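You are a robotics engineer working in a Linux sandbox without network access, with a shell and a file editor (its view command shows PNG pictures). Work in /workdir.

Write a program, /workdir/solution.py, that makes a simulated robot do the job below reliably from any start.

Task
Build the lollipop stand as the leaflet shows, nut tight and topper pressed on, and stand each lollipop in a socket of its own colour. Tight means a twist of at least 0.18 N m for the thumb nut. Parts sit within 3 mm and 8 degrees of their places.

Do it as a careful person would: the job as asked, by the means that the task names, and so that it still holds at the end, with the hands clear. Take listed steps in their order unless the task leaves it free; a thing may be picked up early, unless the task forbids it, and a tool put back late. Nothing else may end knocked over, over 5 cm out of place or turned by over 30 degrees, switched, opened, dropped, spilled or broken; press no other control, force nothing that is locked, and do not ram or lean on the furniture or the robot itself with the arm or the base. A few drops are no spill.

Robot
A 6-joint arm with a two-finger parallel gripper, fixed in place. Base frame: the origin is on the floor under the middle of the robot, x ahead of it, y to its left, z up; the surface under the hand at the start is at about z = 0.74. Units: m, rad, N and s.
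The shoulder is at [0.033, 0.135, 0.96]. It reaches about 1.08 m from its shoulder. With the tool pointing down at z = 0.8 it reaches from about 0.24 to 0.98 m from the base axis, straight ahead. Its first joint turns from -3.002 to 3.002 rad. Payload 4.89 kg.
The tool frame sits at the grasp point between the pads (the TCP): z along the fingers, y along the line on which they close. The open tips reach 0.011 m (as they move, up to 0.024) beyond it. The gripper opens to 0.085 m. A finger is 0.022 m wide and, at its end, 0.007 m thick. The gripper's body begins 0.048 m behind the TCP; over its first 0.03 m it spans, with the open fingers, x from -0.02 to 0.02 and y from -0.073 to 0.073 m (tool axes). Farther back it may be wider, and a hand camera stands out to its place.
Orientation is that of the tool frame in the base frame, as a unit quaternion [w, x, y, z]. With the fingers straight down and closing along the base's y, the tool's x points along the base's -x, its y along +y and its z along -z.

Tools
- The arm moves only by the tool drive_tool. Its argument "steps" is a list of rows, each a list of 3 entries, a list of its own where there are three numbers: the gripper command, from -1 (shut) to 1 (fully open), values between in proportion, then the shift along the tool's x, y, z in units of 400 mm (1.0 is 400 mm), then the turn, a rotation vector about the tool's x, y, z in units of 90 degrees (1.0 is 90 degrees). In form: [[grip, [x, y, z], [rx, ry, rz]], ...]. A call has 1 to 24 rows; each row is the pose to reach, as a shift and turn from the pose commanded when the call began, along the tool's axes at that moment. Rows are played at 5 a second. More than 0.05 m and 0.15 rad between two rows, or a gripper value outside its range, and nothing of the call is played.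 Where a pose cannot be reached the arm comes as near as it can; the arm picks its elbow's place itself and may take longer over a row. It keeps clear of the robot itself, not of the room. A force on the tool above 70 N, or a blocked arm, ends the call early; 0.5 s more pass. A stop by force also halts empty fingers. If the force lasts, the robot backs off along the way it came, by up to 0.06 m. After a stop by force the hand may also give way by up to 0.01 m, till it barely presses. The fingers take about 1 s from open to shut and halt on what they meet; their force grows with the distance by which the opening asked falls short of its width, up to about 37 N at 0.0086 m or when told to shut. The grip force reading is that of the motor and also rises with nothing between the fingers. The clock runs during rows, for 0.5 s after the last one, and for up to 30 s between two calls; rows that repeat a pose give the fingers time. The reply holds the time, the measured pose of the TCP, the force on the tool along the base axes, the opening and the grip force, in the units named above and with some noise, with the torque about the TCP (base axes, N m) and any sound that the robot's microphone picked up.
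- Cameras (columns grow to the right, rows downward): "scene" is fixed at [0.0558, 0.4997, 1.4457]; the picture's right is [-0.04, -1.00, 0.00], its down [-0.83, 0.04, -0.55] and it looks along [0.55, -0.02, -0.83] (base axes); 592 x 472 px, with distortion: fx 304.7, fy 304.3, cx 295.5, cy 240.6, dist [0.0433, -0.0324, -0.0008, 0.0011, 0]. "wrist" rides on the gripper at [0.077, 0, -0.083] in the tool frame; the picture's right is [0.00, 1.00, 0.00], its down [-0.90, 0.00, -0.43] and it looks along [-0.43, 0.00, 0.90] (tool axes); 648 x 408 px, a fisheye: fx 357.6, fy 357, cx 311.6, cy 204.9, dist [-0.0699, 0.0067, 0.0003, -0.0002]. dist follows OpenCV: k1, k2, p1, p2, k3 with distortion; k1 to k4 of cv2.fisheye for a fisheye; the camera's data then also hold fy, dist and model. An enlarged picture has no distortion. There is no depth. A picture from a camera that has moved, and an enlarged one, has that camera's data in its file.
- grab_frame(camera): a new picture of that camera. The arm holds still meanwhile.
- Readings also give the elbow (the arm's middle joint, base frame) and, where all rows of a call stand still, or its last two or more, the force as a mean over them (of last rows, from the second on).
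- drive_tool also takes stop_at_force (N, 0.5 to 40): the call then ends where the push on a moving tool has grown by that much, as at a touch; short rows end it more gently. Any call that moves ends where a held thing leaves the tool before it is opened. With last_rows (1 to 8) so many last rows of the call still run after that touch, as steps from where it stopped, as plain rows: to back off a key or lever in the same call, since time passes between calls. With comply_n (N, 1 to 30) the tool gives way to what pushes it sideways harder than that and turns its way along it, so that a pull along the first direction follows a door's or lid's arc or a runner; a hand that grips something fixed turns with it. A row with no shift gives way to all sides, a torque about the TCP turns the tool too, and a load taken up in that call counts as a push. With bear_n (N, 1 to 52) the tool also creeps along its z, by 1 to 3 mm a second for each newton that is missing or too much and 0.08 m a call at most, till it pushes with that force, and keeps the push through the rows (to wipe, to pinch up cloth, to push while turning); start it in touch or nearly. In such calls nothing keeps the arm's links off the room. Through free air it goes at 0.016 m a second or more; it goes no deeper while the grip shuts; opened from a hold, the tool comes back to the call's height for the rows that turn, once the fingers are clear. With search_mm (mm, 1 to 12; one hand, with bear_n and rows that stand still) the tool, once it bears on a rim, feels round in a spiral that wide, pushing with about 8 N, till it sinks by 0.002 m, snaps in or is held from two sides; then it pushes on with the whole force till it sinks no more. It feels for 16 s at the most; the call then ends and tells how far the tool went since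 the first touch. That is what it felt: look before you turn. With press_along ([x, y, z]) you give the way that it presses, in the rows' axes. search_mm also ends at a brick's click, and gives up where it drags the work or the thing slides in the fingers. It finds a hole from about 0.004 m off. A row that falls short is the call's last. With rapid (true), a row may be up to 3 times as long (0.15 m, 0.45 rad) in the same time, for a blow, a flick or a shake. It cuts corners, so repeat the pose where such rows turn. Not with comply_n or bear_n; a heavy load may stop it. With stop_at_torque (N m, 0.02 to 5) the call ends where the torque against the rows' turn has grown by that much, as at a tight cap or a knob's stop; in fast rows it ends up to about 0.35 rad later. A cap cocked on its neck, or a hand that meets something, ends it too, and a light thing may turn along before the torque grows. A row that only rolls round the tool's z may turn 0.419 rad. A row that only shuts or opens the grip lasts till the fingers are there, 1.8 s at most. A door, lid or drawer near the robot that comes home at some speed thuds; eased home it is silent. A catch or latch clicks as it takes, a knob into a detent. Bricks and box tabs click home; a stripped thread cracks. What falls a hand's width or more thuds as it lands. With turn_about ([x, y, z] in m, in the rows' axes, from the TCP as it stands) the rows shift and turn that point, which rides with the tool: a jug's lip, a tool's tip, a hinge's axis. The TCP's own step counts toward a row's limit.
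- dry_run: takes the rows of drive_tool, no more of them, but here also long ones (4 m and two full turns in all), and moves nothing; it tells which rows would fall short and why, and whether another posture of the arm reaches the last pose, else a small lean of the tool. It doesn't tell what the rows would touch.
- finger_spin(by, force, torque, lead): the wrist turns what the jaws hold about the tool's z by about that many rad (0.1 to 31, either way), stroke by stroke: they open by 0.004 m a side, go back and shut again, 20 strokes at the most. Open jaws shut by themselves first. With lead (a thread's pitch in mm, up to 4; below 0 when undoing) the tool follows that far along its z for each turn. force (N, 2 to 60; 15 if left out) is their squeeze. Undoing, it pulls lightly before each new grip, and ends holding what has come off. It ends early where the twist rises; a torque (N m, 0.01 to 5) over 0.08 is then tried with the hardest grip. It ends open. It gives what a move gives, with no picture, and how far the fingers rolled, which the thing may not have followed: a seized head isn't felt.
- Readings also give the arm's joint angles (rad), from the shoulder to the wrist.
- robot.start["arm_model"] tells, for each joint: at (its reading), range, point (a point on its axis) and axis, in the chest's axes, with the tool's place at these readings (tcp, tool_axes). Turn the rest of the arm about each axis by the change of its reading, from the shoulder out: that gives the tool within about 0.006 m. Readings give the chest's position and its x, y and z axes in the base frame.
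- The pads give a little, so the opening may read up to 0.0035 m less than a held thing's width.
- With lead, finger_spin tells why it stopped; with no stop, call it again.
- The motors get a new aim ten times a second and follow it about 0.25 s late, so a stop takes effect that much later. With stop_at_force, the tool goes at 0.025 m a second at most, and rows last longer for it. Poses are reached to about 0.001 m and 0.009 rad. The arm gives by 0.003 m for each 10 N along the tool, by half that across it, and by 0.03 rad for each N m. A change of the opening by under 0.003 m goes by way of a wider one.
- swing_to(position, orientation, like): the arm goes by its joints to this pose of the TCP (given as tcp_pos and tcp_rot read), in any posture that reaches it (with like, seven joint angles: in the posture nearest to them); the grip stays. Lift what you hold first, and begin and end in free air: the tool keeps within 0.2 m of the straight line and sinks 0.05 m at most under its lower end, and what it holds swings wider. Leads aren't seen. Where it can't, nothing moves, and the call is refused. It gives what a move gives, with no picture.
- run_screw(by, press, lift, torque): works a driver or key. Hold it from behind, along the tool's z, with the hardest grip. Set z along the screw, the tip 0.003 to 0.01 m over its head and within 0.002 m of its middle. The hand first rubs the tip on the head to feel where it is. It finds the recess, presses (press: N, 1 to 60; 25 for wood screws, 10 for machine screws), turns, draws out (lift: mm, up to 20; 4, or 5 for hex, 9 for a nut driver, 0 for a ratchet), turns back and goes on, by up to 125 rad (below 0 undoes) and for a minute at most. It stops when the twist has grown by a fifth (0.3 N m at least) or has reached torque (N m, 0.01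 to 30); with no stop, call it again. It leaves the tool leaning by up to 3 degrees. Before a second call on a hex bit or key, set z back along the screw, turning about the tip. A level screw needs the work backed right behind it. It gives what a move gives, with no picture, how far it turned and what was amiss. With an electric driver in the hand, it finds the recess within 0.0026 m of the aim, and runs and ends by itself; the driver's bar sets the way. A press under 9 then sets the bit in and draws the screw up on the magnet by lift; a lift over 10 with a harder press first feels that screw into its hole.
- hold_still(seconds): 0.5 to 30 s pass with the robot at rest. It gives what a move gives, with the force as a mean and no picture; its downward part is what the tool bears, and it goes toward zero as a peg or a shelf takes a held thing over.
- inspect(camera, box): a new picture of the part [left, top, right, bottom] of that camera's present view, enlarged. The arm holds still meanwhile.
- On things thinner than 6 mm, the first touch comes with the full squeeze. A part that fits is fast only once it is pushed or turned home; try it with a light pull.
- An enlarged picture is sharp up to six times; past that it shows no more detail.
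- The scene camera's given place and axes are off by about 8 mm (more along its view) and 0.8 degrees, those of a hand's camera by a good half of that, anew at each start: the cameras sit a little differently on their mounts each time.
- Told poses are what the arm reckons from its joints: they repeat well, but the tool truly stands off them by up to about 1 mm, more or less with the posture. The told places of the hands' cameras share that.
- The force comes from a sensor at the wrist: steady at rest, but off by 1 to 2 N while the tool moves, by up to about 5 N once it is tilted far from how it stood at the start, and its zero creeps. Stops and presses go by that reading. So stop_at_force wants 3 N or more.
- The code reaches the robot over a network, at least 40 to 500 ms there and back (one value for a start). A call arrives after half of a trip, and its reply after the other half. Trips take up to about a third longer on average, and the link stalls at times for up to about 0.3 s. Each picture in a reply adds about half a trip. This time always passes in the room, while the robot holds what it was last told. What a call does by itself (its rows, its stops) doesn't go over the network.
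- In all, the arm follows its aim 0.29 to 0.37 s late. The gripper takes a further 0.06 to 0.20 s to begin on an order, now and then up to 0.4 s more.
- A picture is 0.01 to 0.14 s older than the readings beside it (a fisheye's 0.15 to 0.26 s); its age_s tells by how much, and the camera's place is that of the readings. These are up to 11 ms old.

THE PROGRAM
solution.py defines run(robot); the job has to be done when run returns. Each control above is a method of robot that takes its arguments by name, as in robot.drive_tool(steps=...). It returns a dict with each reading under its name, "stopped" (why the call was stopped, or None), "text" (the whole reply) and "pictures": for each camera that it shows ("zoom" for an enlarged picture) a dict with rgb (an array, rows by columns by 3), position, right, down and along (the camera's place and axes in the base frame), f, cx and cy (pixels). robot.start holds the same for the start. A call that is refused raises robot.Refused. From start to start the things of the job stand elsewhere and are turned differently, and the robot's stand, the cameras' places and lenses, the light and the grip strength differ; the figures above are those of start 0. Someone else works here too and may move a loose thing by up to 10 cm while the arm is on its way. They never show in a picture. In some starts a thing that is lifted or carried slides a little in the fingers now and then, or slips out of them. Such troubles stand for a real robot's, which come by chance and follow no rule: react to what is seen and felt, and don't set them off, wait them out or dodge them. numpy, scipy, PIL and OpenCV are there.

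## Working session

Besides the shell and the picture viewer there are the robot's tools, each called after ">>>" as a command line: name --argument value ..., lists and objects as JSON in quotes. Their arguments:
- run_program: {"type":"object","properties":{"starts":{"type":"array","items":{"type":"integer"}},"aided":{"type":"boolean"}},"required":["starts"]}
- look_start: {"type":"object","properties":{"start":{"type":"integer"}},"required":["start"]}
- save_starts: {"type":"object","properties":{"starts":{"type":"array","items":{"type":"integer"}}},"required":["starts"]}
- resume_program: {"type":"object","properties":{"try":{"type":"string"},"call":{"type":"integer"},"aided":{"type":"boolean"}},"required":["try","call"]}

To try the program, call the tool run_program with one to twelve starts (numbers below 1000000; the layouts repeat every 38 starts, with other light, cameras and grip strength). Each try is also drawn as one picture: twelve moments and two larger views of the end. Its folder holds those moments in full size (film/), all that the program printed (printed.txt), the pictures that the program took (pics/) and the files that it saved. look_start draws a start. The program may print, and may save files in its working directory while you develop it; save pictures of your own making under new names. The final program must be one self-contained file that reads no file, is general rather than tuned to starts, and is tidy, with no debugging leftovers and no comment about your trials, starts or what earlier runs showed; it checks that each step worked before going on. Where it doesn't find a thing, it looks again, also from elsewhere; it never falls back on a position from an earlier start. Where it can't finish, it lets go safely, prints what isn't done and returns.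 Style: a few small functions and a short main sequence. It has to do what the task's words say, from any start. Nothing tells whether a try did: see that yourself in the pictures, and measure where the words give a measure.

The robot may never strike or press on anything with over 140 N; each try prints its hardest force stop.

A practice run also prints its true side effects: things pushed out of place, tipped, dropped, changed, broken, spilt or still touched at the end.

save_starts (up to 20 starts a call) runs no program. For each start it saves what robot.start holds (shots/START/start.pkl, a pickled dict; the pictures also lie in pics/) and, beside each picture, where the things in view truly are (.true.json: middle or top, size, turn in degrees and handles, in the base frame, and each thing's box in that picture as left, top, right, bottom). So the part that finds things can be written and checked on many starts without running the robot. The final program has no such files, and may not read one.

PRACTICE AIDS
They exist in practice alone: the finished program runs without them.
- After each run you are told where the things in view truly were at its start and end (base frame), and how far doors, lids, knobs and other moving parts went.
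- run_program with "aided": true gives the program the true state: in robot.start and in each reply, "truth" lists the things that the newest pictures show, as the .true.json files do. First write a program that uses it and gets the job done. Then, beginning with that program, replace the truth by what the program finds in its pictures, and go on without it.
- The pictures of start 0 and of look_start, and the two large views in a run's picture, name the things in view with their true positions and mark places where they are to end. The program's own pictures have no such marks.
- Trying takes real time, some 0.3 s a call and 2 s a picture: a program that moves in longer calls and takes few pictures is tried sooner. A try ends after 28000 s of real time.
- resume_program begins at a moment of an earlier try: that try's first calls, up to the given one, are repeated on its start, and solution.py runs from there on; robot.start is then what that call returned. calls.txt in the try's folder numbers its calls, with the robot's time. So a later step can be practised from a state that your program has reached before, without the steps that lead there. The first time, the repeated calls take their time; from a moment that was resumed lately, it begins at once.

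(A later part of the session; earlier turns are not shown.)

```bash
cd /workdir; cat dev/src/20_vision.py dev/src/30_detect.py
```

```text
# ---------------------------------------------------------------- pictures and model fitting

TABLE_RGB = np.array([75.0, 98.0, 122.0], np.float32)
HUES = {  # hue and its tolerance (degrees), least saturation
    "table": (-123, 30, 0.055), "wood": (58, 9, 0.11), "pink": (3, 12, 0.11), "red": (25, 10, 0.22),
    "orange": (43, 8, 0.2), "yellow": (79, 12, 0.15), "green": (155, 35, 0.1), "purple": (-58, 24, 0.1)}


def white_balance(pictures):
    """Gains that give the table's blue its usual colour."""
    rgb = np.float32([cv2.blur(picture["rgb"], (3, 3))[::4, ::4] for picture in pictures]).reshape(-1, 3)
    blueness = (rgb[:, 2] - rgb[:, 0]) / (rgb.sum(1) + 1)
    return TABLE_RGB / np.median(rgb[(blueness > min(0.06, np.percentile(blueness, 90))) & (rgb.sum(1) > 100)], 0)


class View:
    """A picture with its camera's pose, corrected by `fix`; `blind` marks what is hidden."""

    def __init__(self, picture, balance, fix=np.eye(4)):
        self.rgb = picture["rgb"].astype(np.float32) * balance
        axes = np.column_stack([picture[name] for name in ("right", "down", "along")])
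        self.camera, self.f = frame(picture["position"], turn(rotvec_of(axes))) @ fix, picture["f"]
        self.middle = np.array([picture["cx"], picture["cy"]])
        self.blind = np.zeros(self.rgb.shape[:2], np.uint8)
        smooth = cv2.GaussianBlur(self.rgb, (0, 0), 0.8)
        light = smooth.mean(2)
        r, g, b = np.moveaxis(smooth / (3 * light[..., None] + 6), 2, 0)
        saturation, hue = cv2.cartToPolar(r - g, (r + g) / 2 - b, angleInDegrees=True)
        masks = {name: (abs((hue - mean + 180) % 360 - 180) < spread) & (saturation > least)
                 for name, (mean, spread, least) in HUES.items()}
        table = masks["table"]
        self.level = np.median(light[table]) if table.mean() > 0.03 else 0.5 * np.percentile(light, 90)
        plain = (saturation < 0.1) & ~table
        masks["white"] = plain & (light > 0.9 * self.level)
        masks["grey"] = plain & (light > 0.55 * self.level)
        masks["black"] = plain & (light < 0.62 * self.level)
        masks["dark"] = plain | (light < 0.62 * self.level)  # even where it glares
        masks["metal"] = ~table & ~masks["pink"]
        self.masks = masks

    def behind(self, solids):
        """The same view with what these convex solids cover left out."""
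        view = copy(self)
        view.blind = self.blind.copy()
        for points in solids:
            pixels = self.project(points.reshape(-1, 3)).clip(-9000, 9000)
            cv2.fillConvexPoly(view.blind, cv2.convexHull(pixels.round().astype(np.int32)), 1)
        return view

    def moved(self, fix):
        view = copy(self)
        view.camera = self.camera @ fix
        return view

    def depth(self, points):
        return (points - place_of(self.camera)) @ axis_of(self.camera)

    def project(self, points):
        local = (points - place_of(self.camera)) @ self.camera[:3, :3]
        return self.f * local[..., :2] / np.maximum(local[..., 2:], 0.01) + self.middle

    def lift(self, pixels, height):
        """The points at this height that the pixels show."""
        flat = (np.asarray(pixels) - self.middle) / self.f
        rays = np.concatenate([flat, np.ones_like(flat[..., :1])], -1) @ self.camera[:3, :3].T
        eye = place_of(self.camera)
        return eye + rays * (height - eye[2]) / np.minimum(rays[..., 2:], -0.05)

    def scale(self, point):
        """Pixels for a metre at this point."""
        return self.f / max(self.depth(point), 0.01)

    def shows(self, points):
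        return sample(1 - self.blind, self.project(points)) > 0.99


def sample(image, pixels):
    """The image's values at these pixels; zero outside it."""
    flat = np.asarray(pixels, np.float32).reshape(-1, 2)
    grid = np.pad(flat, ((0, -len(flat) % 256 or 256), (0, 0))).reshape(-1, 256, 2)
    values = cv2.remap(np.asarray(image, np.float32), grid, None, cv2.INTER_LINEAR)
    return values.reshape(-1, *image.shape[2:])[:len(flat)].reshape(np.shape(pixels)[:-1] + image.shape[2:])


def silhouette(view, pose, piece):
    """The corners of a convex piece's outline: in the piece's frame, and in the picture."""
    pixels = view.project(apply(pose, piece.points))
    corners = cv2.convexHull(pixels.astype(np.float32), returnPoints=False).ravel()
    return piece.points[corners], pixels[corners]


def sides(polygon):
    """Outward normals and lengths of a convex polygon's sides."""
    steps = np.roll(polygon, -1, 0) - polygon
    return unit(steps[:, ::-1] * [1, -1]), np.linalg.norm(steps, axis=1)


def outline(view, pose, shape):
    """For each coloured piece: visible points of its outline, with their normals in the picture."""
    hulls = [silhouette(view, pose, piece) for piece in shape]
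    covers = []
    for corners, polygon in hulls:
        nearness = 1 / np.maximum(view.depth(apply(pose, corners)), 0.01)
        plane = np.linalg.lstsq(np.c_[polygon, np.ones(len(polygon))], nearness, rcond=None)[0]
        normals = sides(polygon)[0]
        covers.append((normals, (normals * polygon).sum(1), plane, polygon.min(0) - 2, polygon.max(0) + 2))
    for piece, (corners, polygon), own in zip(shape, hulls, covers):
        if piece.colour is None or len(polygon) < 3:
            continue
        normals, lengths = sides(polygon)
        ends = np.cumsum(lengths)
        count = int(np.clip(ends[-1] / 4, 12, 120))
        marks = (np.arange(count) + 0.5) * ends[-1] / count
        side = np.searchsorted(ends, marks)
        share = ((ends[side] - marks) / lengths[side])[:, None]
        points = share * corners[side] + (1 - share) * corners[(side + 1) % len(corners)]
        world = apply(pose, points)
        pixels, depth = view.project(world), view.depth(world)
        seen = sample(1 - view.blind, pixels + 3 * normals[side]) * sample(1 - view.blind, pixels) > 0.99
        for other, (walls, limits, plane, low, high) in zip(shape, covers):
            if other is not piece and (low < own[4]).all() and (high > own[3]).all():
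                outside = (pixels @ walls.T - limits).max(1)
                behind = (pixels @ plane[:2] + plane[2]) * (depth - 0.0005) > 1
                seen &= outside > 0.05 if other.colour == piece.colour else (outside > 1.5) | ~behind
        if seen.any():
            yield piece.colour, points[seen], pixels[seen], normals[side][seen]


def find_edges(view, colour, pixels, normals, reach):
    """How far along each normal the colour ends, and whether a clear edge lies there."""
    offsets = np.arange(-reach - 4, reach + 4.1, 0.5)
    lines = pixels[:, None] + offsets[:, None] * normals[:, None]
    rgb = sample(view.rgb, lines)
    change = np.zeros(lines.shape[:2])
    change[:, 2:-2] = np.linalg.norm(rgb[:, 4:] - rgb[:, :-4], axis=2) / view.level
    if colour == "hole":
        light = np.log(rgb.mean(2) + 8)
        gate = np.clip(3 * (np.roll(light, -4, 1) - np.roll(light, 4, 1)), 0, 1)
    else:
        too_dark = (rgb.mean(2) < 0.35 * view.level) & (colour in LOLLIPOPS)
        share = cv2.blur(np.maximum(sample(view.masks[colour], lines), too_dark), (5, 1))
        gate = np.roll(share, 5, 1) * (1 - 0.6 * np.roll(share, -5, 1))
    score = np.sqrt(change) * (gate + 0.03) * (1 - 0.4 * (offsets / (reach + 4)) ** 2)
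    rows = np.arange(len(pixels))[:, None]
    best = score[:, 8:-8].argmax(1)[:, None] + 8
    near = best + np.arange(-3, 4)
    around = near[rows, change[rows, near].argmax(1)[:, None]] + np.arange(-3, 4)
    weights = np.maximum(change[rows, around] - 0.6 * change[rows, around].max(1, keepdims=True), 0) + 1e-9
    clear = (gate[rows, best] > 0.3) & (change[rows, best] > 0.1)
    return (weights * offsets[around]).sum(1) / weights.sum(1), clear[:, 0]


Edges = namedtuple("Edges", "view points normals marks clear")


def match_edges(view, pose, shape, reach):
    """Pair the model's outline with the picture's edges, up to `reach` metres from it."""
    pixels_off = int(np.clip(reach * view.scale(place_of(pose)), 2, 45))
    parts = [(np.zeros((0, 3)), np.zeros((0, 2)), np.zeros(0), np.zeros(0, bool))]
    for colour, points, pixels, normals in outline(view, pose, shape):
        offsets, clear = find_edges(view, colour, pixels, normals, pixels_off)
        parts.append((points, normals, (pixels * normals).sum(1) + offsets, clear))
    return Edges(view, *map(np.concatenate, zip(*parts)))


def misses(edges, pose):
    return (edges.view.project(apply(pose, edges.points)) * edges.normals).sum(1) - edges.marks


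def fit(shape, pose, views, play, reach, pivot=None):
    """Fit a shape to the pictures. `play` is the expected error of the pose: three shifts and three turns
    along its own axes or those of a pivot. Returns the pose with the share of outline that matched."""
    start = pose if pivot is None else pivot
    back, state, play = inv(start) @ pose, np.zeros(6), np.asarray(play, float)
    for stage in np.geomspace(reach, 0.001, 4):
        matches = [match_edges(view, pose, shape, stage) for view in views]
        clear = np.concatenate([edges.clear for edges in matches])
        soft = np.concatenate([np.full(len(edges.clear), max(0.6, 0.3 * stage * edges.view.scale(place_of(pose))))
                               for edges in matches])

        def errors(six):
            moved = start @ twist(six * play) @ back
            return np.concatenate([misses(edges, moved) for edges in matches])

        for _ in range(5):
            error = errors(state)
            slope = np.stack([(errors(state + 1e-3 * step) - error) / 1e-3 for step in np.eye(6)], 1)
            weight = 0.3 * clear / (1 + (error / soft) ** 2) ** (1 if stage == reach else 2)
            state -= np.linalg.solve(slope.T @ (slope * weight[:, None]) + np.eye(6), slope.T @ (weight * error) + state)
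        pose = start @ twist(state * play) @ back
    return pose, float((clear & (abs(errors(state)) < 2 * soft)).sum() / max(len(clear), 25))



# ---------------------------------------------------------------- finding things in pictures

FLAT = (0.01, 0.01, 0.0003, 0.001, 0.001, 0.2)
RESTING = (0.006, 0.006, 0.001, 0.01, 0.01, 0.15)
LEANING = (0.006, 0.006, 0.005, 0.25, 0.25, 0.15)
LYING = (0.003, 0.006, 0.006, 0.15, 0.06, 1e-6)


def ground_grid(views, height, step):
    """Points at this height, all over what the views show."""
    rims = []
    for view in views:
        corners = view.lift(np.array(list(product(*[(0, size) for size in view.blind.shape[::-1]]))), height)
        rims.append(np.clip(corners, place_of(view.camera) - 240 * step, place_of(view.camera) + 240 * step))
    low, high = np.min(rims, (0, 1)), np.max(rims, (0, 1))
    x, y = np.meshgrid(np.arange(low[0], high[0] + step, step), np.arange(low[1], high[1] + step, step))
    return np.stack([x, y, np.full_like(x, height)], -1)


def colour_at(view, colour, points):
    return sample(view.masks[colour] * (1 - view.blind), view.project(points))


def round_patches(view, kind, height):
    """The most likely middles of round patches of a kind's colour and size."""
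    grid = ground_grid([view], height, kind.radius / 5)
    rings = np.hypot(*np.mgrid[-8:9, -8:9])
    inner, outer = rings < 4.6, (rings > 5.9) & (rings < 8.1)
    kernel = inner / inner.sum() - 0.8 * outer / outer.sum()
    score = cv2.GaussianBlur(cv2.filter2D(colour_at(view, kind.colour, grid), -1, kernel), (3, 3), 0.6)
    peaks = (score > 0.3) & (score == cv2.dilate(score, np.ones((9, 9))))
    return grid[peaks][np.argsort(-score[peaks])[:kind.count + 4]]


def colour_match(view, poses, shape):
    """For each pose: the share of points inside the pieces that show the piece's colour."""
    shares = []
    weights = np.clip(1.4 * (np.arange(24) * 0.755 % 1) - 0.2, 0, 1)[:, None]
    for piece in shape:
        if piece.colour in view.masks:
            picked = (np.arange(24) * 0.57 % 1 * len(piece.points)).astype(int)
            inside = weights * piece.points[picked] + (1 - weights) * piece.points[::-1][picked]
            inside = 0.92 * inside + 0.08 * piece.points.mean(0)
            shares.append(colour_at(view, piece.colour, apply(poses, inside)).mean(-1))
    return np.mean(shares, 0)


def on_its_side(tilt):
    return np.sin(tilt) > 0.8


def resting_poses(kind, spot, tilt):
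    """Poses of a part whose middle is at or near this spot; a lying part's x points down."""
    yaws = np.radians(np.arange(0, 360, 4) if on_its_side(tilt) else np.arange(0, 180, 5) if kind.keyed else [0])
    axes = turn(yaws[:, None] * UP) @ turn([0, tilt, 0])
    steps = np.arange(-6, 7) * (0.004 if kind is LONG_SLEEVE else 0)
    offsets = np.unique(list(product(steps, steps, [0])), axis=0)
    offsets = offsets[np.argsort(apart(offsets, 0))]
    return (frame(spot + offsets[:, None], axes) @ frame(-kind.middle * UP)).reshape(-1, 4, 4)


def refit(thing, views, reach):
    """The thing as these views show it, starting from where it was thought to be."""
    kind, tilt = thing.kind, tilt_of(thing.pose)
    if on_its_side(tilt):
        plays = [LYING]
    elif kind.keyed:
        plays = [RESTING]
    else:
        plays = [LEANING] if np.sin(tilt) > 0.1 or kind is TOPPER else [RESTING, LEANING]
    best = Thing(kind, thing.pose, -1)
    for play in plays:
        if best.score < 0.85:
            pose, score = fit(kind.shape, thing.pose, views, play, reach, frame(thing.middle, thing.pose[:3, :3]))
            if score > best.score + 0.1:
                best = Thing(kind, pose, score)
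    sunk = TABLE + min(kind.rests, key=lambda rest: abs(rest[0] - tilt))[1] - best.middle[2]
    ray = place_of(views[0].camera) - best.middle
    return Thing(kind, shifted(best.pose, max(sunk, 0) * ray / ray[2]), best.score)


def sightings(view, kind):
    """Each place where the view seems to show this kind of part."""
    for tilt, height in kind.rests:
        for spot in round_patches(view, kind, TABLE + height):
            poses = resting_poses(kind, spot, tilt)
            match = colour_match(view, poses, kind.shape)
            if match.max() > 0.3 and view.shows(spot):
                thing = refit(Thing(kind, poses[match.argmax()]), [view], 0.005 + kind.radius / 10)
                if thing.score > 0.5:
                    yield thing


def overlap(a, b):
    """Whether two things would fill the same space."""
    cores = [thing.middle + np.linspace(-1, 1, 5)[:, None] * axis_of(thing.pose)
             * max(0, thing.kind.length - thing.kind.middle - thing.kind.radius) for thing in (a, b)]
    return np.linalg.norm(cores[0][:, None] - cores[1], axis=2).min() < max(a.kind.radius, b.kind.radius) + 0.006


def likeliest(things, counts):
    """The best of these sightings: one to a place, and no more of a kind than its count."""
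    kept = []
    for thing in sorted(things, key=lambda thing: -thing.score):
        if not any(overlap(thing, other) for other in kept) \
                and sum(other.kind is thing.kind for other in kept) < counts[thing.kind]:
            kept.append(thing)
    return kept


def find_rectangle(views, colour, size, yaws, grid, allowed=1):
    """The pose of the rectangle on this grid that is best filled with a colour and ringed by the table."""
    step = grid[0, 1, 0] - grid[0, 0, 0]
    inside, table = (np.max([colour_at(view, name, grid) for view in views], 0) for name in (colour, "table"))
    half = int(np.hypot(*size) / 2 / step) + 5
    cells = step * np.stack(np.meshgrid(*2 * [np.arange(-half, half + 1)], [0]), -1)[:, :, 0]
    found = []
    for yaw in yaws:
        beyond = (abs(cells @ turn(yaw * UP))[..., :2] - np.divide(size, 2)).max(-1)
        inner, outer = beyond < 0, (beyond > 0) & (beyond < 3 * step)
        score = allowed * (cv2.filter2D(inside, -1, inner / inner.sum()) + cv2.filter2D(table, -1, outer / outer.sum()))
        found.append((score.max(), yaw, grid.reshape(-1, 3)[score.argmax()]))
    score, yaw, spot = max(found, key=lambda entry: entry[0])
    if score < 1:
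        raise Trouble("the rack, the tray or the leaflet is not in sight")
    return frame(spot * [1, 1, 0] + TABLE * UP, turn(yaw * UP))


def best_fit(shape, poses, views, play, reach):
    return max((fit(shape, pose, views, play, reach) for pose in poses), key=lambda entry: entry[1])


def find_fixtures(views):
    """The rack, the tray, the leaflet that stands behind the rack, and the wall behind that."""
    grid, yaws = ground_grid(views, TABLE + 0.008, 0.006), np.radians(np.arange(0, 180, 3))
    board = find_rectangle(views, "wood", (0.218, 0.159), yaws, grid)
    rack = Thing(RACK, *best_fit(RACK.shape, spun(board, [0, np.pi]), views, FLAT, 0.008))
    views = [view.behind(solids_of([rack])) for view in views]
    board = find_rectangle(views, "wood", (0.274, 0.051), yaws, grid)
    tray = Thing(TRAY, *fit(TRAY.shape, board, views, FLAT, 0.008))
    front = rack.pose if place_of(rack.pose) @ rack.pose[:3, 1] > 0 else spun(rack.pose, np.pi)
    behind_rack = (abs(apply(inv(front), grid)[..., :2] - [0, 0.25]) < [0.4, 0.2]).all(-1)
    yaws = bearing(front[:3, 0]) + np.radians(np.arange(-20, 21, 2))
    edge = find_rectangle(views, "white", (0.436, 0.04), yaws, grid, behind_rack) @ frame([0, -0.02, 0])
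    leaflet = Thing(LEAFLET, *fit(LEAFLET.shape, edge, views, FLAT, 0.03))
    return [rack, tray, leaflet, Thing(WALL, frame(place_of(leaflet.pose), front[:3, :3]))]


def bare_places(views):
    """Points with nothing but table around them, well away from its edges."""
    grid = ground_grid(views, TABLE, 0.01)
    table = np.max([colour_at(view, "table", grid) for view in views], 0)
    inland = cv2.erode(cv2.dilate(table, np.ones((19, 19))), np.ones((39, 39)), borderValue=0)
    return grid[::3, ::3][(cv2.erode(table, np.ones((7, 7))) * inland)[::3, ::3] > 0.5]


def find_foot(view):
    """The pose of the foot's disc, or None."""
    fits = [fit([DISC], frame(spot - FOOT.middle * UP), [view], (0.02, 0.02, 0.005, 1e-6, 1e-6, 1e-6), 0.015)
            for spot in round_patches(view, FOOT, TABLE + FOOT.middle)]
    return next((pose for pose, score in fits if score > 0.5), None)


def find_fingertips(views, guess):
    """The pixel of the shut fingers' edge: their outline is the one thing that is never table."""
    solid = np.uint8(np.mean([view.masks["table"] for view in views], 0) < 0.1)
    labels = cv2.connectedComponents(cv2.morphologyEx(solid, cv2.MORPH_OPEN, np.ones((9, 9))))[1]
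    fingers = labels == labels[int(guess[1]) + 60, int(guess[0])]
    top = np.argmax(fingers.sum(1) > 20)
    tips = np.array([np.flatnonzero(fingers[top + 10]).mean(), top])
    if np.linalg.norm(tips - guess) > 60:
        raise Trouble("the fingertips are not in sight")
    return tips


def calibrate(views, tips, tips_pixel):
    """The error of the camera's given pose, and the foot's pose, from views of the foot. `tips` holds
    the place of the fingertips for each view."""
    discs = [find_foot(view) for view in views]
    if any(disc is None for disc in discs):
        raise Trouble("the foot is not in sight")
    matches = [match_edges(view, disc, [DISC], 0.002) for view, disc in zip(views, discs)]
    play = np.array([0.005] * 3 + [0.01] * 3 + [0.02, 0.02, 0.001])
    middle = np.mean([place_of(disc) for disc in discs], 0) * [1, 1, 0] + TABLE * UP

    def errors(state):
        fix, foot = twist((state * play)[:6]), frame(middle + (state * play)[6:])
        rims = [misses(edges._replace(view=edges.view.moved(fix)), foot)[edges.clear] for edges in matches]
        seen = np.mean([view.moved(fix).project(point) for view, point in zip(views, tips)], 0)
        return np.concatenate([*rims, np.tile(seen - tips_pixel, 30), state])

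    state = least_squares(errors, np.zeros(9), loss="soft_l1", f_scale=0.7).x
    if np.percentile(abs(errors(state)), 85) > 1.2:
        raise Trouble("the pictures of the foot disagree")
    return twist((state * play)[:6]), frame(middle + (state * play)[6:])


def stick_end(view, pose, expected):
    """The pixel at which a lollipop's stick ends: its grey and both of its edges run up to there.
    Where it hardly stands out from what is behind it, the end nearest to the expected one wins."""
    spine = along(pose, np.arange(0.05, -0.035, -0.0004)[:, None])
    pixels, scale = view.project(spine), view.f / view.depth(spine)
    across = unit(pixels[-1] - pixels[0])[::-1] * [1, -1] * scale[:, None]
    lines = pixels + np.multiply.outer([0, 0.0013, -0.0013, 0.0027, -0.0027, 0.0041, -0.0041], across)
    core, inner, outer, beyond = np.split(cv2.blur(sample(view.rgb, lines), (3, 1)), [1, 3, 5])

    def contrast(step):
        return np.minimum(np.linalg.norm(step, axis=-1) / (0.25 * view.level), 1)

    tint = core[0] / (core[0].sum(1, keepdims=True) + 6)
    foreign = np.linalg.norm(tint - np.median(tint[:40], 0), axis=1) > 0.05
    edged = np.minimum(contrast(outer - inner), contrast(2 * outer - inner - beyond)).mean(0)
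    ended = contrast(np.roll(core[0], 2, 0) - np.roll(core[0], -2, 0))
    strayed = np.minimum(np.linalg.norm(pixels - view.project(expected), axis=1) / scale / 0.004, 1)
    return pixels[(np.cumsum(np.where(foreign, -2, edged - 0.45)) + 3 * ended - 4 * strayed).argmax()]


def fit_held(thing, tool, view):
    """A held part as the view shows it; it may have slid, or turned between the pads."""
    kind, ball = thing.kind, thing.kind.has_ball

    def pivot(pose):
        x = unit(np.cross(tool[:3, 1], axis_of(pose)))
        return frame(along(pose, kind.grip), np.column_stack([x, np.cross(axis_of(pose), x), axis_of(pose)]))

    def swung(pose, angles):
        return pivot(pose) @ frame(np.zeros(3), turn(np.outer(angles, [0, 1, 0]))) @ inv(pivot(pose)) @ pose

    snug = (0.002, 0.0007, 0.002, 0.06 if ball else 0.01, 0.1 if ball else 0.02, 0.05 if kind.keyed else 1e-6)
    loose = (0.006, 0.001, 0.006, 0.2 if ball else 0.02, 0.2, 0.1 if kind.keyed else 1e-6)
    best, score = fit(kind.shape, thing.pose, [view], snug, 0.006, pivot(thing.pose))
    for guess in swung(thing.pose, [0, 0.2, -0.2, 0.45, -0.45, 0.8, -0.8]):
        if score < 0.72:
            other = fit(kind.shape, guess, [view], loose, 0.012, pivot(guess))
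            best, score = other if other[1] > score + 0.15 else (best, score)
    if kind.is_lollipop and axis_of(best) @ axis_of(tool) < -0.4:
        guesses = swung(best, np.linspace(-0.6, 0.6, 241))
        end = stick_end(view, best, place_of(thing.pose))
        off = np.linalg.norm(view.project(place_of(guesses)) - end, axis=1) / view.scale(place_of(best))
        guess = guesses[np.hypot(off / 0.0005, angle_between(axis_of(guesses), axis_of(thing.pose)) / 0.1).argmin()]
        best, score = fit(kind.shape, guess, [view], snug, 0.0015, pivot(guess))
    return Thing(kind, best, score)
```

```bash
cd /workdir; cat dev/src/40_plan.py dev/src/50_arm.py
```

```text
# ---------------------------------------------------------------- keeping clear

BACK_OFF, MAX_REACH = 0.025, 0.808


class Relief:
    """How high things stand over each point of the table. Whatever is above it can come straight down."""

    CELL, CORNER, SIZE = 0.002, np.array([-0.8, -1.4]), 1400

    def __init__(self, solids, ground=TABLE):
        self.solids, self.ground, self.maps = sorted(solids, key=lambda points: points[:, 2].max()), ground, {}

    def widened(self, margin):
        if margin not in self.maps:
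            heights = self.maps[margin] = np.full((self.SIZE, self.SIZE), self.ground, np.float32)
            for points in self.solids:
                rim = cv2.convexHull(np.int32(16 * (points[:, :2] - self.CORNER) / self.CELL))
                top = max(points[:, 2].max(), self.ground)
                cv2.fillConvexPoly(heights, rim, top, shift=4)
                cv2.polylines(heights, [rim], True, top, int(2 * margin / self.CELL), shift=4)
        return self.maps[margin]

    def rise(self, points, margin):
        """How far each set of points has to rise to clear what stands within this margin of it."""
        cells = np.int32((points[..., :2] - self.CORNER) / self.CELL + 0.5).clip(0, self.SIZE - 1)
        return (self.widened(margin)[cells[..., 1], cells[..., 0]] - points[..., 2]).max(-1)


ALOFT = Relief([], TABLE + 0.265)  # over everything that belongs on the table


def skin(solids, spacing):
    """Points all over the faces of these lofts."""
    points = []
    for corners in solids:
        counts = [int(np.linalg.norm(np.diff(corners, axis=axis), axis=-1).max() / spacing) + 2 for axis in range(3)]
        grid = np.einsum("ai,bj,ck,ijkd->abcd", *[np.linspace([1, 0], [0, 1], count) for count in counts], corners)
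        outside = np.ones(counts, bool)
        outside[1:-1, 1:-1, 1:-1] = False
        points.append(grid[outside])
    return np.concatenate(points)


@lru_cache(None)
def finger_points(width, gap):
    """Where the fingers pass between this opening and this grip."""
    return skin(finger_solids(gap) + finger_solids(width)[:2] + finger_solids(width)[4:6], 0.007)


def part_points(kind):
    rims = np.concatenate([piece.points[::3] for piece in kind.shape])
    return np.concatenate([rims * scale for scale in (1, 0.75, 0.5, 0.25)])


BODY_POINTS = skin(BODY_SOLIDS + CAMERA_SOLIDS, 0.014)
BODY_POINTS = np.concatenate([BODY_POINTS, BODY_POINTS - BACK_OFF * UP])
HAND_POINTS = np.concatenate([BODY_POINTS, finger_points(0, FULL_GAP)])


def line(poses, step=0.04):
    """Rows along these poses, at most a step and 0.13 rad apart."""
    poses = np.asarray(poses)
    turns = rotvec_of(np.swapaxes(poses[:-1, :3, :3], 1, 2) @ poses[1:, :3, :3])
    shifts = np.diff(place_of(poses), axis=0)
    efforts = np.maximum(np.linalg.norm(shifts, axis=1) / step, np.linalg.norm(turns, axis=1) / 0.13) + 1e-9
    ends = np.cumsum(efforts)
    marks = np.linspace(0, ends[-1], int(ends[-1]) + 2)[1:]
    leg = np.searchsorted(ends, marks).clip(0, len(ends) - 1)
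    share = (1 - (ends[leg] - marks) / efforts[leg])[:, None]
    return list(frame(place_of(poses[leg]) + share * shifts[leg], poses[leg, :3, :3] @ turn(share * turns[leg])))


def within_reach(tools):
    """These poses, drawn toward the shoulder where they are too far and away from it where too near."""
    for _ in range(5):
        arm = posture(tools)
        outward = np.maximum(-arm.room, 0) - np.maximum(arm.reach - MAX_REACH - 0.003, 0)
        tools = shifted(tools, outward[..., None] * unit((place_of(tools) - SHOULDER) * [1, 1, 0]))
    return tools


def made_safe(tools, relief, points):
    """These poses, raised until the arm and these points of the tool are well clear."""
    rise = np.maximum(relief.rise(apply(tools, points), 0.016) + 0.02, relief.rise(posture(tools).links, 0.07) + 0.07)
    return shifted(tools, np.maximum(rise, 0)[..., None] * UP)


def crossing(start, end, relief, points):
    """Rows that take the tool straight up, over whatever is in the way, and straight down."""
    ends = np.array([start, end])
    rolls, offsets = posture(ends).roll, place_of(ends) - SHOULDER
    size = max(apart(*offsets) / 0.015, abs(rolls[1] - rolls[0]) / 0.1, angle_between(*axis_of(ends)) / 0.06)
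    blend = np.linspace([1, 0], [0, 1], int(size) + 2)
    level = blend @ offsets * [1, 1, 0]
    level = unit(level) * np.maximum(apart(level, 0), blend @ np.minimum(apart(offsets, 0), 0.45))[:, None]
    tools = tool_pose(SHOULDER + level + blend @ offsets * UP, unit(blend @ axis_of(ends)), blend @ rolls)
    for _ in range(2):
        heights = maximum_filter1d(made_safe(tools, relief, points)[:, 2, 3], 5)
        tools[:, 2, 3] = np.minimum(np.maximum.accumulate(heights), np.maximum.accumulate(heights[::-1])[::-1])
        tools = within_reach(tools)
    up, down = (within_reach(shifted(low, np.linspace(0, high[2, 3] - low[2, 3], 8)[1:, None] * UP))
                for low, high in ((start, tools[0]), (end, tools[-1])))
    return line([start, *up, tools[0]]) + line(tools) + line([tools[-1], *down[::-1], end])


# ---------------------------------------------------------------- choosing how to hold a part

LEANS, SPINS = np.radians(np.arange(-10, 131, 10)), np.radians(np.arange(0, 360, 10))
OPENINGS = ((0.018, 0.005, 0), (0.014, 0.002, 0.7), (0.007, 0.002, 2))  # beyond the part's width, margin, cost
HALT_COST = 6

Grip = namedtuple("Grip", "cost tool gap kind")


@dataclass(eq=False)
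class Spot:
    """Where a part may be put: a pose on a host, or on the table without one."""
    seat: np.ndarray
    host: Thing = None
    depth: float = 0  # how far the part slides on to its seat
    onward: float = 0  # the cost of taking it on from there

    @property
    def pose(self):
        return self.host.pose @ self.seat if self.host else self.seat


@lru_cache(None)
def holds(kind):
    """Tool poses in a part's frame, for each lean from its axis and each spin about it, with what each
    lean costs. A ball's stem should be in the camera's sight; to be laid down it may also be gripped askew."""
    axes = turn(np.outer(np.pi - LEANS, [0, 1, 0]))
    pad = 0.0013 + PAD_HALF * (abs(np.cos(LEANS)) + abs(np.sin(LEANS)))
    heights = np.where(LEANS < 1.6, np.maximum(kind.grip, pad), np.minimum(kind.grip, kind.length - pad))
    leaning = frame(np.outer(heights, UP) - (tip_reach(kind.width) - PAD_HALF) * axes[:, :, 2], axes)
    costs = np.where((kind.width == STICK) & (LEANS < 1.1), np.inf, 8 * kind.has_ball * np.maximum(0.4 - LEANS, 0))
    if kind.has_ball:
        skews = np.array([np.pi] if kind.width == STICK else [-0.55, 0.55, np.pi])
        askew = spun(leaning[LEANS > 1.1, None], skews).reshape(-1, 4, 4)
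        leaning, costs = np.concatenate([leaning, askew]), np.concatenate([costs, np.full(len(askew), 2.0)])
    return spun(np.eye(4), SPINS) @ leaning[:, None], costs[:, None]


def judge(relief, kind, tools):
    """For each tool pose: its cost (endless where it won't do), the pose raised as far as the
    fingers need, and the opening to use there."""
    arm, tilt, skew = posture(tools), np.pi - tilt_of(tools), abs(tools[..., 2, 1])
    raised = posture(shifted(tools, 0.06 * UP))
    reach, room = np.maximum(arm.reach, raised.reach), np.minimum(arm.room, raised.room)
    strain = ((tilt / 0.7) ** 2 + (skew / 0.2) ** 2 + 0.1 * abs(arm.roll) + (np.maximum(reach - 0.76, 0) / 0.04) ** 2
              + (np.maximum(0.06 - room, 0) / 0.04) ** 2)
    good = (tilt < 1.02) & (skew < 0.38) & (reach < MAX_REACH) & (room > 0) & (abs(arm.roll) < 3)
    for margin, cost in ((0.07, 3), (0.06, 4), (0.05, np.inf)):
        strain[good] += np.where(relief.rise(arm.links[good], margin) > -margin, cost, 0)
    good[good] = relief.rise(apply(tools[good], BODY_POINTS), 0.008) < -0.006
    most_rise = 0.0085 if kind.has_ball else min(0.006, 0.35 * kind.length)
    costs, rises = np.full((2, len(OPENINGS)) + good.shape, np.inf)
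    for level, (extra, margin, cost) in enumerate(OPENINGS):
        fingers = apply(tools[good], finger_points(kind.width, kind.width + extra))
        rises[level][good] = rise = np.maximum(relief.rise(fingers, margin) + 0.0012, 0)
        costs[level][good] = np.where(rise < most_rise, strain[good] + cost + rise / 0.003, np.inf)
    best = costs.argmin(0)
    rise = np.minimum(np.take_along_axis(rises, best[None], 0)[0], 1)
    return Grip(costs.min(0), shifted(tools, rise[..., None] * UP), kind.width + np.array(OPENINGS)[best, 0], kind)


def effort(tools, present):
    """The cost of getting to these tool poses."""
    rolled = abs(posture(tools).roll - posture(present).roll)
    tilted = angle_between(axis_of(tools), axis_of(present))
    return 0.3 * rolled + 0.6 * tilted + 2 * apart(place_of(tools), place_of(present)) + (rolled + tilted > 0.1)


def cheapest(grips, extra):
    total = grips.cost + extra
    best = np.unravel_index(total.argmin(), total.shape)
    return Grip(total[best], grips.tool[best], grips.gap[best], grips.kind)


def cost_of_spot(relief, kind, spot):
    """The cost of putting a part there, for each hold that it may come in."""
    cost = judge(relief, kind, spot.pose @ holds(kind)[0]).cost
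    if kind.keyed and spot.host:
        return np.minimum(cost, np.roll(cost, len(SPINS) // 2, 1))
    return cost.min(1, keepdims=True) + 0 * SPINS


def pick_options(thing, obstacles):
    """Every grip on a thing where it is. A ring that lies on its side may be stood on either end."""
    kind, ends = thing.kind, [thing]
    if kind.keyed:
        obstacles = obstacles + [piece.points for piece in thing.pieces if piece.colour not in (None, "hole")]
    if kind.reversible and on_its_side(tilt_of(thing.pose)):
        ends.append(thing.reversed)
    grips = judge(Relief(obstacles), kind, np.array([end.pose for end in ends])[:, None, None] @ holds(kind)[0])
    return grips._replace(cost=grips.cost + holds(kind)[1])


def plan_route(scene, thing, obstacles, goals, present):
    """The best grip on a thing, and the spots to take it to: the goals and, where it has to change
    its hold on the way, halts. Without goals, any halt will do."""
    kind, relief, picks = thing.kind, Relief(obstacles), pick_options(thing, obstacles)
    onward = reduce(np.minimum, [cost_of_spot(relief, kind, goal) for goal in goals], np.inf)
    direct = cheapest(picks, onward).cost <= picks.cost.min() + HALT_COST + 2
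    later = relief if goals else Relief(obstacles + solids_of(scene.stand_before(kind)))
    halts = [] if direct else scene.halts(kind, later)
    costs = [cost_of_spot(later, kind, halt) for halt in halts]
    for _ in range(3):
        for halt, cost in zip(halts, costs):
            halt.onward = HALT_COST + (cost + holds(kind)[1] + (onward if goals else 0)).min()
            onward = np.minimum(onward, cost + halt.onward)
    failures = sum(close_to(picks.tool, tool) for tool in scene.failed_grips)
    return cheapest(picks, onward + effort(picks.tool, present) + 20 * failures), goals + halts


def plan_pick(scene, thing, goals, present):
    """The best route for a thing. A lollipop whose ball is hemmed in is first lifted out by its stick."""
    obstacles = solids_of(scene.things(but=thing))
    plans = [plan_route(scene, thing, obstacles, goals, present)]
    for kind in BY_THE_STICK.get(thing.kind, []) if plans[0][0].cost > 30 else []:
        grip, halts = plan_route(scene, Thing(kind, thing.pose), obstacles, [], present)
        plans.append((grip._replace(cost=grip.cost + 20), halts))
    return min(plans, key=lambda plan: plan[0].cost)


def plan_put(scene, kind, hold, spots, present):
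    """The best of these spots for a part that has this pose in the hand, and the grip that leaves it there."""
    relief, options = Relief(solids_of(scene.things())), [(Grip(np.inf, None, None, kind), None)]
    for spot in spots:
        tools = spun(spot.pose, np.array([0, np.pi]) if kind.keyed and spot.host else SPINS) @ inv(hold)
        options.append((cheapest(judge(relief, kind, tools), spot.onward + effort(tools, present)), spot))
    return min(options, key=lambda option: option[0].cost)


# ---------------------------------------------------------------- the robot

WIDE, NEAR, AHEAD = [106, 0, 518, 230], [150, 70, 474, 270], [250, 0, 374, 100]  # parts of the wrist camera's view
SHUT_TIPS = np.array([0.011, 0, 0.0195])


class Arm:
    """The robot with its last readings, the pose last asked of it, and its camera's corrections."""

    def __init__(self, robot):
        self.robot, self.sounds = robot, ""
        self.read(robot.start)
        self.aim, self.readings, self.gap = self.pose, 1, FULL_GAP
        self.fix, self.balance = np.eye(4), None
        self.held = None  # a thing with its pose in the tool's frame

    def read(self, reply):
        if "tcp_pos" in reply:
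            self.pose = frame(reply["tcp_pos"], Rotation.from_quat(np.roll(reply["tcp_rot"], -1)).as_matrix())
            self.width, self.torque = reply["width"], reply["wrist_torque"][2]
            self.sounds += reply.get("text", "").partition("heard:")[2].partition("\n")[0]
        return reply

    def call(self, control, **arguments):
        try:
            return self.read(getattr(self.robot, control)(**arguments))
        except self.robot.Refused as refusal:
            raise Trouble(str(refusal)) from refusal

    def track(self, aim):
        """Rows count from the pose last asked, which is never told: average it from the readings."""
        error = inv(aim) @ self.pose
        six = np.concatenate([place_of(error), rotvec_of(error[:3, :3])])
        lost = np.linalg.norm(six[:3]) > 0.003 or np.linalg.norm(six[3:]) > 0.03
        self.readings = 1 if lost else min(self.readings + 1, 5)
        self.aim = aim @ twist(six / self.readings)

    def drive(self, poses, **options):
        """Play rows. Returns why they were stopped, or None."""
        for first in range(0, len(poses), 20):
            chunk = np.array(poses[first:first + 20])
            rows = [[2 * float(self.gap) / FULL_GAP - 1, (place_of(row) / 0.4).tolist(),
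                     (rotvec_of(row[:3, :3]) / (np.pi / 2)).tolist()] for row in inv(self.aim) @ chunk]
            stopped = self.call("drive_tool", steps=rows, **options)["stopped"]
            self.track(self.pose if stopped else chunk[-1])
            if stopped:
                self.readings = 0
                return stopped
        return None

    @property
    def lost_hold(self):
        return self.held is not None and self.width < self.held.kind.width / 2

    def move(self, rows):
        """Play rows that lead through free air."""
        stopped = self.drive(rows + rows[-1:])
        if self.lost_hold:
            name, self.held = self.held.kind.name, None
            raise Trouble(f"the {name} slipped out of the fingers")
        if stopped or np.linalg.norm(place_of(self.pose) - place_of(rows[-1])) > 0.01:
            raise Trouble(stopped or "the arm fell short")

    def slide(self, *poses):
        """Go straight from pose to pose."""
        self.move([row for leg in zip((self.aim,) + poses, poses) for row in line(leg)])

    @property
    def points(self):
        """Points all over the hand and what it holds."""
        held = [apply(self.held.pose, part_points(self.held.kind))] if self.held else []
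        return np.concatenate([HAND_POINTS] + held)

    def travel(self, goal, relief):
        self.move(crossing(self.aim, goal, relief, self.points))

    def set_gap(self, gap):
        self.gap = gap
        self.drive(2 * [self.aim])

    def snap(self, box=WIDE):
        return self.call("inspect", camera="wrist", box=box)["pictures"]["zoom"]

    def look(self, box=WIDE):
        return View(self.snap(box), self.balance, self.fix).behind(hand_solids(self.pose, self.width))


def lookout(target, height, roll=0.0, lean=0.0, angle=0.2):
    """A tool pose at this height from which the camera sees a point at this angle from the fingers'
    direction. The fingers lean away from the robot by `lean`."""
    z = np.sin(lean) * heading(bearing(target - SHOULDER)) - np.cos(lean) * UP
    tool = tool_pose(target * [1, 1, 0] + height * UP, z, np.float64(roll))
    for _ in range(3):
        eye, ray = apply(tool, EYE)[0], tool[:3, :3] @ [-np.sin(angle), 0, np.cos(angle)]
        tool = tool_pose(place_of(tool) + target - (eye + ray * (target[2] - eye[2]) / ray[2]), z, np.float64(roll))
    return within_reach(tool)


def survey_poses(foot, turned=0.0):
    """Tool poses whose pictures cover the table round the foot."""
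    middle = bearing(foot - SHOULDER) + 0.13 + turned
    far = min(apart(foot, SHOULDER) + 0.27, 0.83)
    rows = [(far, 1.24, 0.11, angle) for angle in (-0.6, -0.2, 0.2, 0.6)]
    rows += [(far / 2 + 0.1, 1.15, 0, angle) for angle in (0.6, 0, -0.6)]
    return [lookout(SHOULDER * [1, 1, 0] + radius * heading(middle + angle) + TABLE * UP, height, 3 * turned, lean)
            for radius, height, lean, angle in rows]


def foot_poses(foot):
    """Tool poses that show the foot from five sides."""
    return [lookout(foot, *way) for way in ((1.06, -2.2, 0.25, 0.2), (1.06, -1.1, 0, 0), (1.06, 0, -0.2, 0.25),
                                            (1.14, 1.1, 0, 0.3), (1.06, 2.2, 0.1, -0.05))]
```

```bash
cd /workdir; cat dev/src/55_scene.py
```

```text
# ---------------------------------------------------------------- what is where

SURE = 0.75  # a sighting with a lower score gives way to a better one


class Scene:
    """The fixtures, the stand with all that is on it, and the loose parts."""

    def __init__(self, views, foot):
        self.rack, self.tray, self.leaflet, self.wall = find_fixtures(views)
        self.foot, self.stand, self.loose, self.doubts, self.failed_grips = foot, [foot], [], [], []
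        self.bare = bare_places(views)
        self.discover(views)

    def things(self, but=None):
        return [thing for thing in [self.rack, self.tray, self.leaflet, self.wall] + self.stand + self.loose
                if thing is not but]

    @property
    def tiers(self):
        return [thing for thing in self.stand if thing.kind.sockets]

    def stand_before(self, kind):
        """The stand as it may be by the time that a part of this kind has its turn."""
        stand = [Thing(part, shifted(self.foot.pose, height * UP)) for part, height in STACK.items()
                 if height < STACK.get(kind, 1)]
        sockets = free_sockets([], stand) if kind.is_lollipop else {}
        return stand + [Thing(lollipop, spot.pose) for lollipop, spots in sockets.items() for spot in spots]

    def loose_parts(self, kind):
        return [thing for thing in self.loose if thing.kind is kind]

    def missing(self, kind):
        """How many parts of a kind are in no place that is known for sure."""
        return kind.count - sum(thing.kind is kind and thing.score > SURE for thing in self.stand + self.loose)

    def relief(self):
        """For crossing the table: it also clears loose parts that have been moved unseen."""
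        return Relief(solids_of(self.things(but=self.wall)), TABLE + 0.07)

    def unhidden(self, view, thing):
        """The view without what may stand in front of a thing."""
        others = solids_of(other for other in self.things(but=self.wall) if other is not thing)
        return view.behind(points for points in others if points[:, 2].max() > thing.middle[2]
                           and 0 < view.depth(points.mean(0)) < view.depth(thing.middle))

    def discover(self, views):
        """Look for the parts whose places are not known."""
        counts = {kind: self.missing(kind) for kind in LOOSE}
        views = [view.behind(solids_of(self.stand + [self.leaflet])) for view in views]
        found = [thing for view in views for kind in LOOSE if counts[kind] > 0 for thing in sightings(view, kind)
                 if apart(thing.middle, SHOULDER) < 1.15 and not any(overlap(thing, other) for other in self.loose)]
        for thing in found:
            thing.score -= 0.12 * self.doubted(thing)
        unsure = [thing for thing in self.loose if thing.score <= SURE]
        self.loose = [thing for thing in self.loose if thing.score > SURE]
        for thing in likeliest(unsure + [thing for thing in found if thing.score > 0.3], counts):
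            if thing not in unsure and (again := refit(thing, views, 0.006)).score > 0.5:
                thing.pose = again.pose
            self.loose.append(thing)

    def observe(self, view):
        """Bring the loose parts up to date with a view."""
        for thing in list(self.loose):
            if view.shows(thing.middle) and (clear := self.unhidden(view, thing)).shows(thing.middle):
                seen = refit(thing, [clear], 0.006) if view.depth(thing.middle) < 0.3 else None
                if seen and seen.score > 0.7:
                    thing.pose, thing.score = seen.pose, max(thing.score, seen.score)
                elif is_gone(thing, clear):
                    self.loose.remove(thing)
        self.discover([view])

    def confirm(self, thing, view):
        """Make sure of a thing from close by: it may have been moved, or lie otherwise than it seemed."""
        clear = self.unhidden(view, thing)
        seen = refit(thing, [clear], 0.008)
        for other in sightings(clear, thing.kind):
            if other.score > seen.score + 0.06 and overlap(other, thing):
                seen = other
        if seen.score > max(0.72 - 0.06 * self.doubted(thing), 0.5):
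            thing.pose, thing.score = seen.pose, 1
        else:
            self.loose.remove(thing)
            self.doubts.append(thing)
        self.observe(view)
        if thing not in self.loose:
            raise Trouble(f"the {thing.kind.name} is not where it was")

    def doubted(self, thing):
        return sum(doubt.kind is thing.kind and overlap(thing, doubt) for doubt in self.doubts)

    def shape_among(self, things, pose):
        """The shape of these things in a pose's frame, with all else that may hide them."""
        return [Piece(piece.colour if thing in things else None, apply(inv(pose), piece.points))
                for thing in dict.fromkeys(things + self.stand + self.loose) for piece in thing.pieces]

    def fit_stand(self, views, guess, reach):
        """Move the stand as a whole to where the views show it, if they do."""
        shape = [Piece(None if thing.kind.is_lollipop else piece.colour, apply(inv(self.foot.pose), piece.points))
                 for thing in self.stand for piece in thing.pieces]
        pose, score = fit(shape, guess, views, (0.005, 0.005, 0.0005, 1e-6, 1e-6, 0.05), reach)
        if score > 0.5:
            change = pose @ inv(self.foot.pose)
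            for thing in self.stand:
                thing.pose = change @ thing.pose
        return score > 0.5

    def find_stand(self, views):
        """Find the stand, wherever it has been pushed, and how its tiers are turned."""
        tiers = self.tiers
        for tier in tiers:
            tier.pose = frame(along(self.foot.pose, STACK[tier.kind]), tier.pose[:3, :3])
        if not self.fit_stand(views, self.foot.pose, 0.005):
            shifts = 0.008 * np.array(list(product(range(-15, 16), range(-15, 16), [0])))
            yaws = np.radians(np.arange(-90, 90, 8) if tiers else [0])
            guesses = np.concatenate([shifted(pose, shifts) for pose in spun(self.foot.pose, yaws)])
            shape = self.shape_among(tiers or [self.foot], self.foot.pose)
            match = sum(colour_match(view, guesses, shape) for view in views)
            if not self.fit_stand(views, guesses[match.argmax()], 0.015):
                raise Trouble("the stand is not in sight")
        for tier in tiers:
            self.fit_part(tier, views, 0.008)

    def fit_part(self, thing, views, reach):
        """Refine the pose of a part of the stand, or of the rack, if the views show it."""
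        play = (0.002, 0.002, 0.001, 0.003, 0.003, 0.06)
        pose, score = fit(self.shape_among([thing], thing.pose), thing.pose, views, play, reach)
        if score > 0.45:
            thing.pose = pose
        return score > 0.45

    def fit_host(self, host, view):
        """Refine the pose of what a part is to go on or in."""
        if host is self.foot and self.fit_stand([view], host.pose, 0.005):
            self.fit_part(host, [view], 0.003)
        elif host is self.foot or not self.fit_part(host, [view], 0.005):
            raise Trouble(f"the {host.kind.name} is not where it was")

    def shows(self, thing, views):
        """Whether the views show a part in its place on the stand. A lollipop may lean in its socket."""
        shape = [piece._replace(colour=None) if piece.colour == "grey" else piece
                 for piece in self.shape_among([thing], thing.pose)]
        lean, reach, enough = (0.05, 0.007, 0.25) if thing.kind.is_lollipop else (0.01, 0.004, 0.45)
        return fit(shape, thing.pose, views, (0.001, 0.001, 0.001, lean, lean, 0.05), reach)[1] > enough

    def halts(self, kind, relief):
        """Free spots where a part may be left for a while: upright, in the rack or on the table, or lying."""
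        free = self.bare[(relief.rise(self.bare[:, None], max(0.07, kind.radius + 0.02)) < 0.001)
                         & (apart(self.bare, self.foot.middle) > 0.2 + kind.radius)]
        places = []
        for place in free[np.argsort(abs(apart(free, SHOULDER) - 0.55) + 0.3 * apart(free, self.foot.middle))]:
            if len(places) < 3 and all(apart(place, other) > 0.1 for other in places):
                places.append(place)
        spots = [Spot(frame(place)) for place in places] if not kind.is_lollipop else [
            Spot(frame(mouth - SOCKET_DEPTH * UP), self.rack, SOCKET_DEPTH) for _, mouth in RACK.sockets
            if relief.rise(apply(self.rack.pose, mouth), 0.016) < 0.002]
        for place, (tilt, height), yaw in product(places, kind.rests, (-1.5, 0, 1.5)):
            if on_its_side(tilt):
                axes = turn((bearing(place - SHOULDER) + yaw) * UP) @ turn([0, tilt, 0])
                spots.append(Spot(frame(place + height * UP + 0.02 * axes[:, 2] * [1, 1, 0], axes)
                                  @ frame(-kind.middle * UP)))
        return spots


def free_sockets(stand, tiers):
    """For each kind of lollipop, the empty sockets of its colour on these tiers."""
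    free = {}
    for tier in tiers:
        for colour, mouth in tier.kind.sockets:
            spot = Spot(frame(mouth - SOCKET_DEPTH * UP), tier, SOCKET_DEPTH)
            if all(apart(place_of(spot.pose), thing.middle) > 0.02 for thing in stand):
                free.setdefault(LOLLIPOPS[colour], []).append(spot)
    return free


def is_gone(thing, view):
    """Whether the view shows bare table or board where a thing should be."""
    ring = thing.middle + 0.75 * thing.kind.radius * heading(np.arange(12) * np.pi / 6)
    own, table, wood = (colour_at(view, colour, ring).mean() for colour in (thing.kind.colour, "table", "wood"))
    return own < 0.25 and table + wood > 0.6


def roughly_find_foot(arm):
    """Where the foot is: from the fixed camera, or else from a sweep with the hand's."""
    picture = arm.robot.start["pictures"]["scene"]
    for angle in np.array([0, 0.5, -0.5, 1, -1, 1.5, -1.5, 0]) + bearing(place_of(arm.pose)):
        for spot in round_patches(View(picture, white_balance([picture])), FOOT, TABLE + FOOT.middle):
            return spot
        arm.travel(lookout(0.6 * heading(angle) + TABLE * UP, 1.24), ALOFT)
        picture = arm.snap()
    raise Trouble("the foot is not in sight")


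def find_post(arm, disc):
    """The foot, turned as its flat post is: from an enlarged picture straight down the post."""
    arm.travel(lookout(along(disc, POST_TOP), 1.03, angle=0), ALOFT)
    guesses, play = spun(disc, np.radians(np.arange(0, 180, 20))), (0.002, 0.002, 0.0003, 1e-6, 1e-6, 0.3)
    return Thing(FOOT, *best_fit(POST_END, guesses, [arm.look(AHEAD)], play, 0.004))


def survey(arm):
    """Look the table over with shut fingers, and measure the camera's own pose on the way."""
    arm.gap = 0
    spot = roughly_find_foot(arm)
    for turned in (0, 0.15, -0.15):
        try:
            pictures, tools = [], []
            for pose in foot_poses(spot) + survey_poses(spot, turned):
                arm.travel(pose, ALOFT)
                pictures.append(arm.snap())
                tools.append(arm.pose)
            arm.balance = white_balance(pictures)
            views = [View(picture, arm.balance) for picture in pictures]
            tips = [apply(tool, SHUT_TIPS)[0] for tool in tools]
            spot = next((place_of(disc) for disc in map(find_foot, views[::-1]) if disc is not None), spot)
            arm.fix, disc = calibrate(views[:5], tips, find_fingertips(views, views[0].project(tips[0])))
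            if (foot := find_post(arm, disc)).score <= SURE:
                raise Trouble("the post is not in sight")
            return Scene([view.moved(arm.fix).behind(hand_solids(tool, 0)) for view, tool in zip(views, tools)], foot)
        except Trouble as trouble:
            failure = trouble
    raise failure
```

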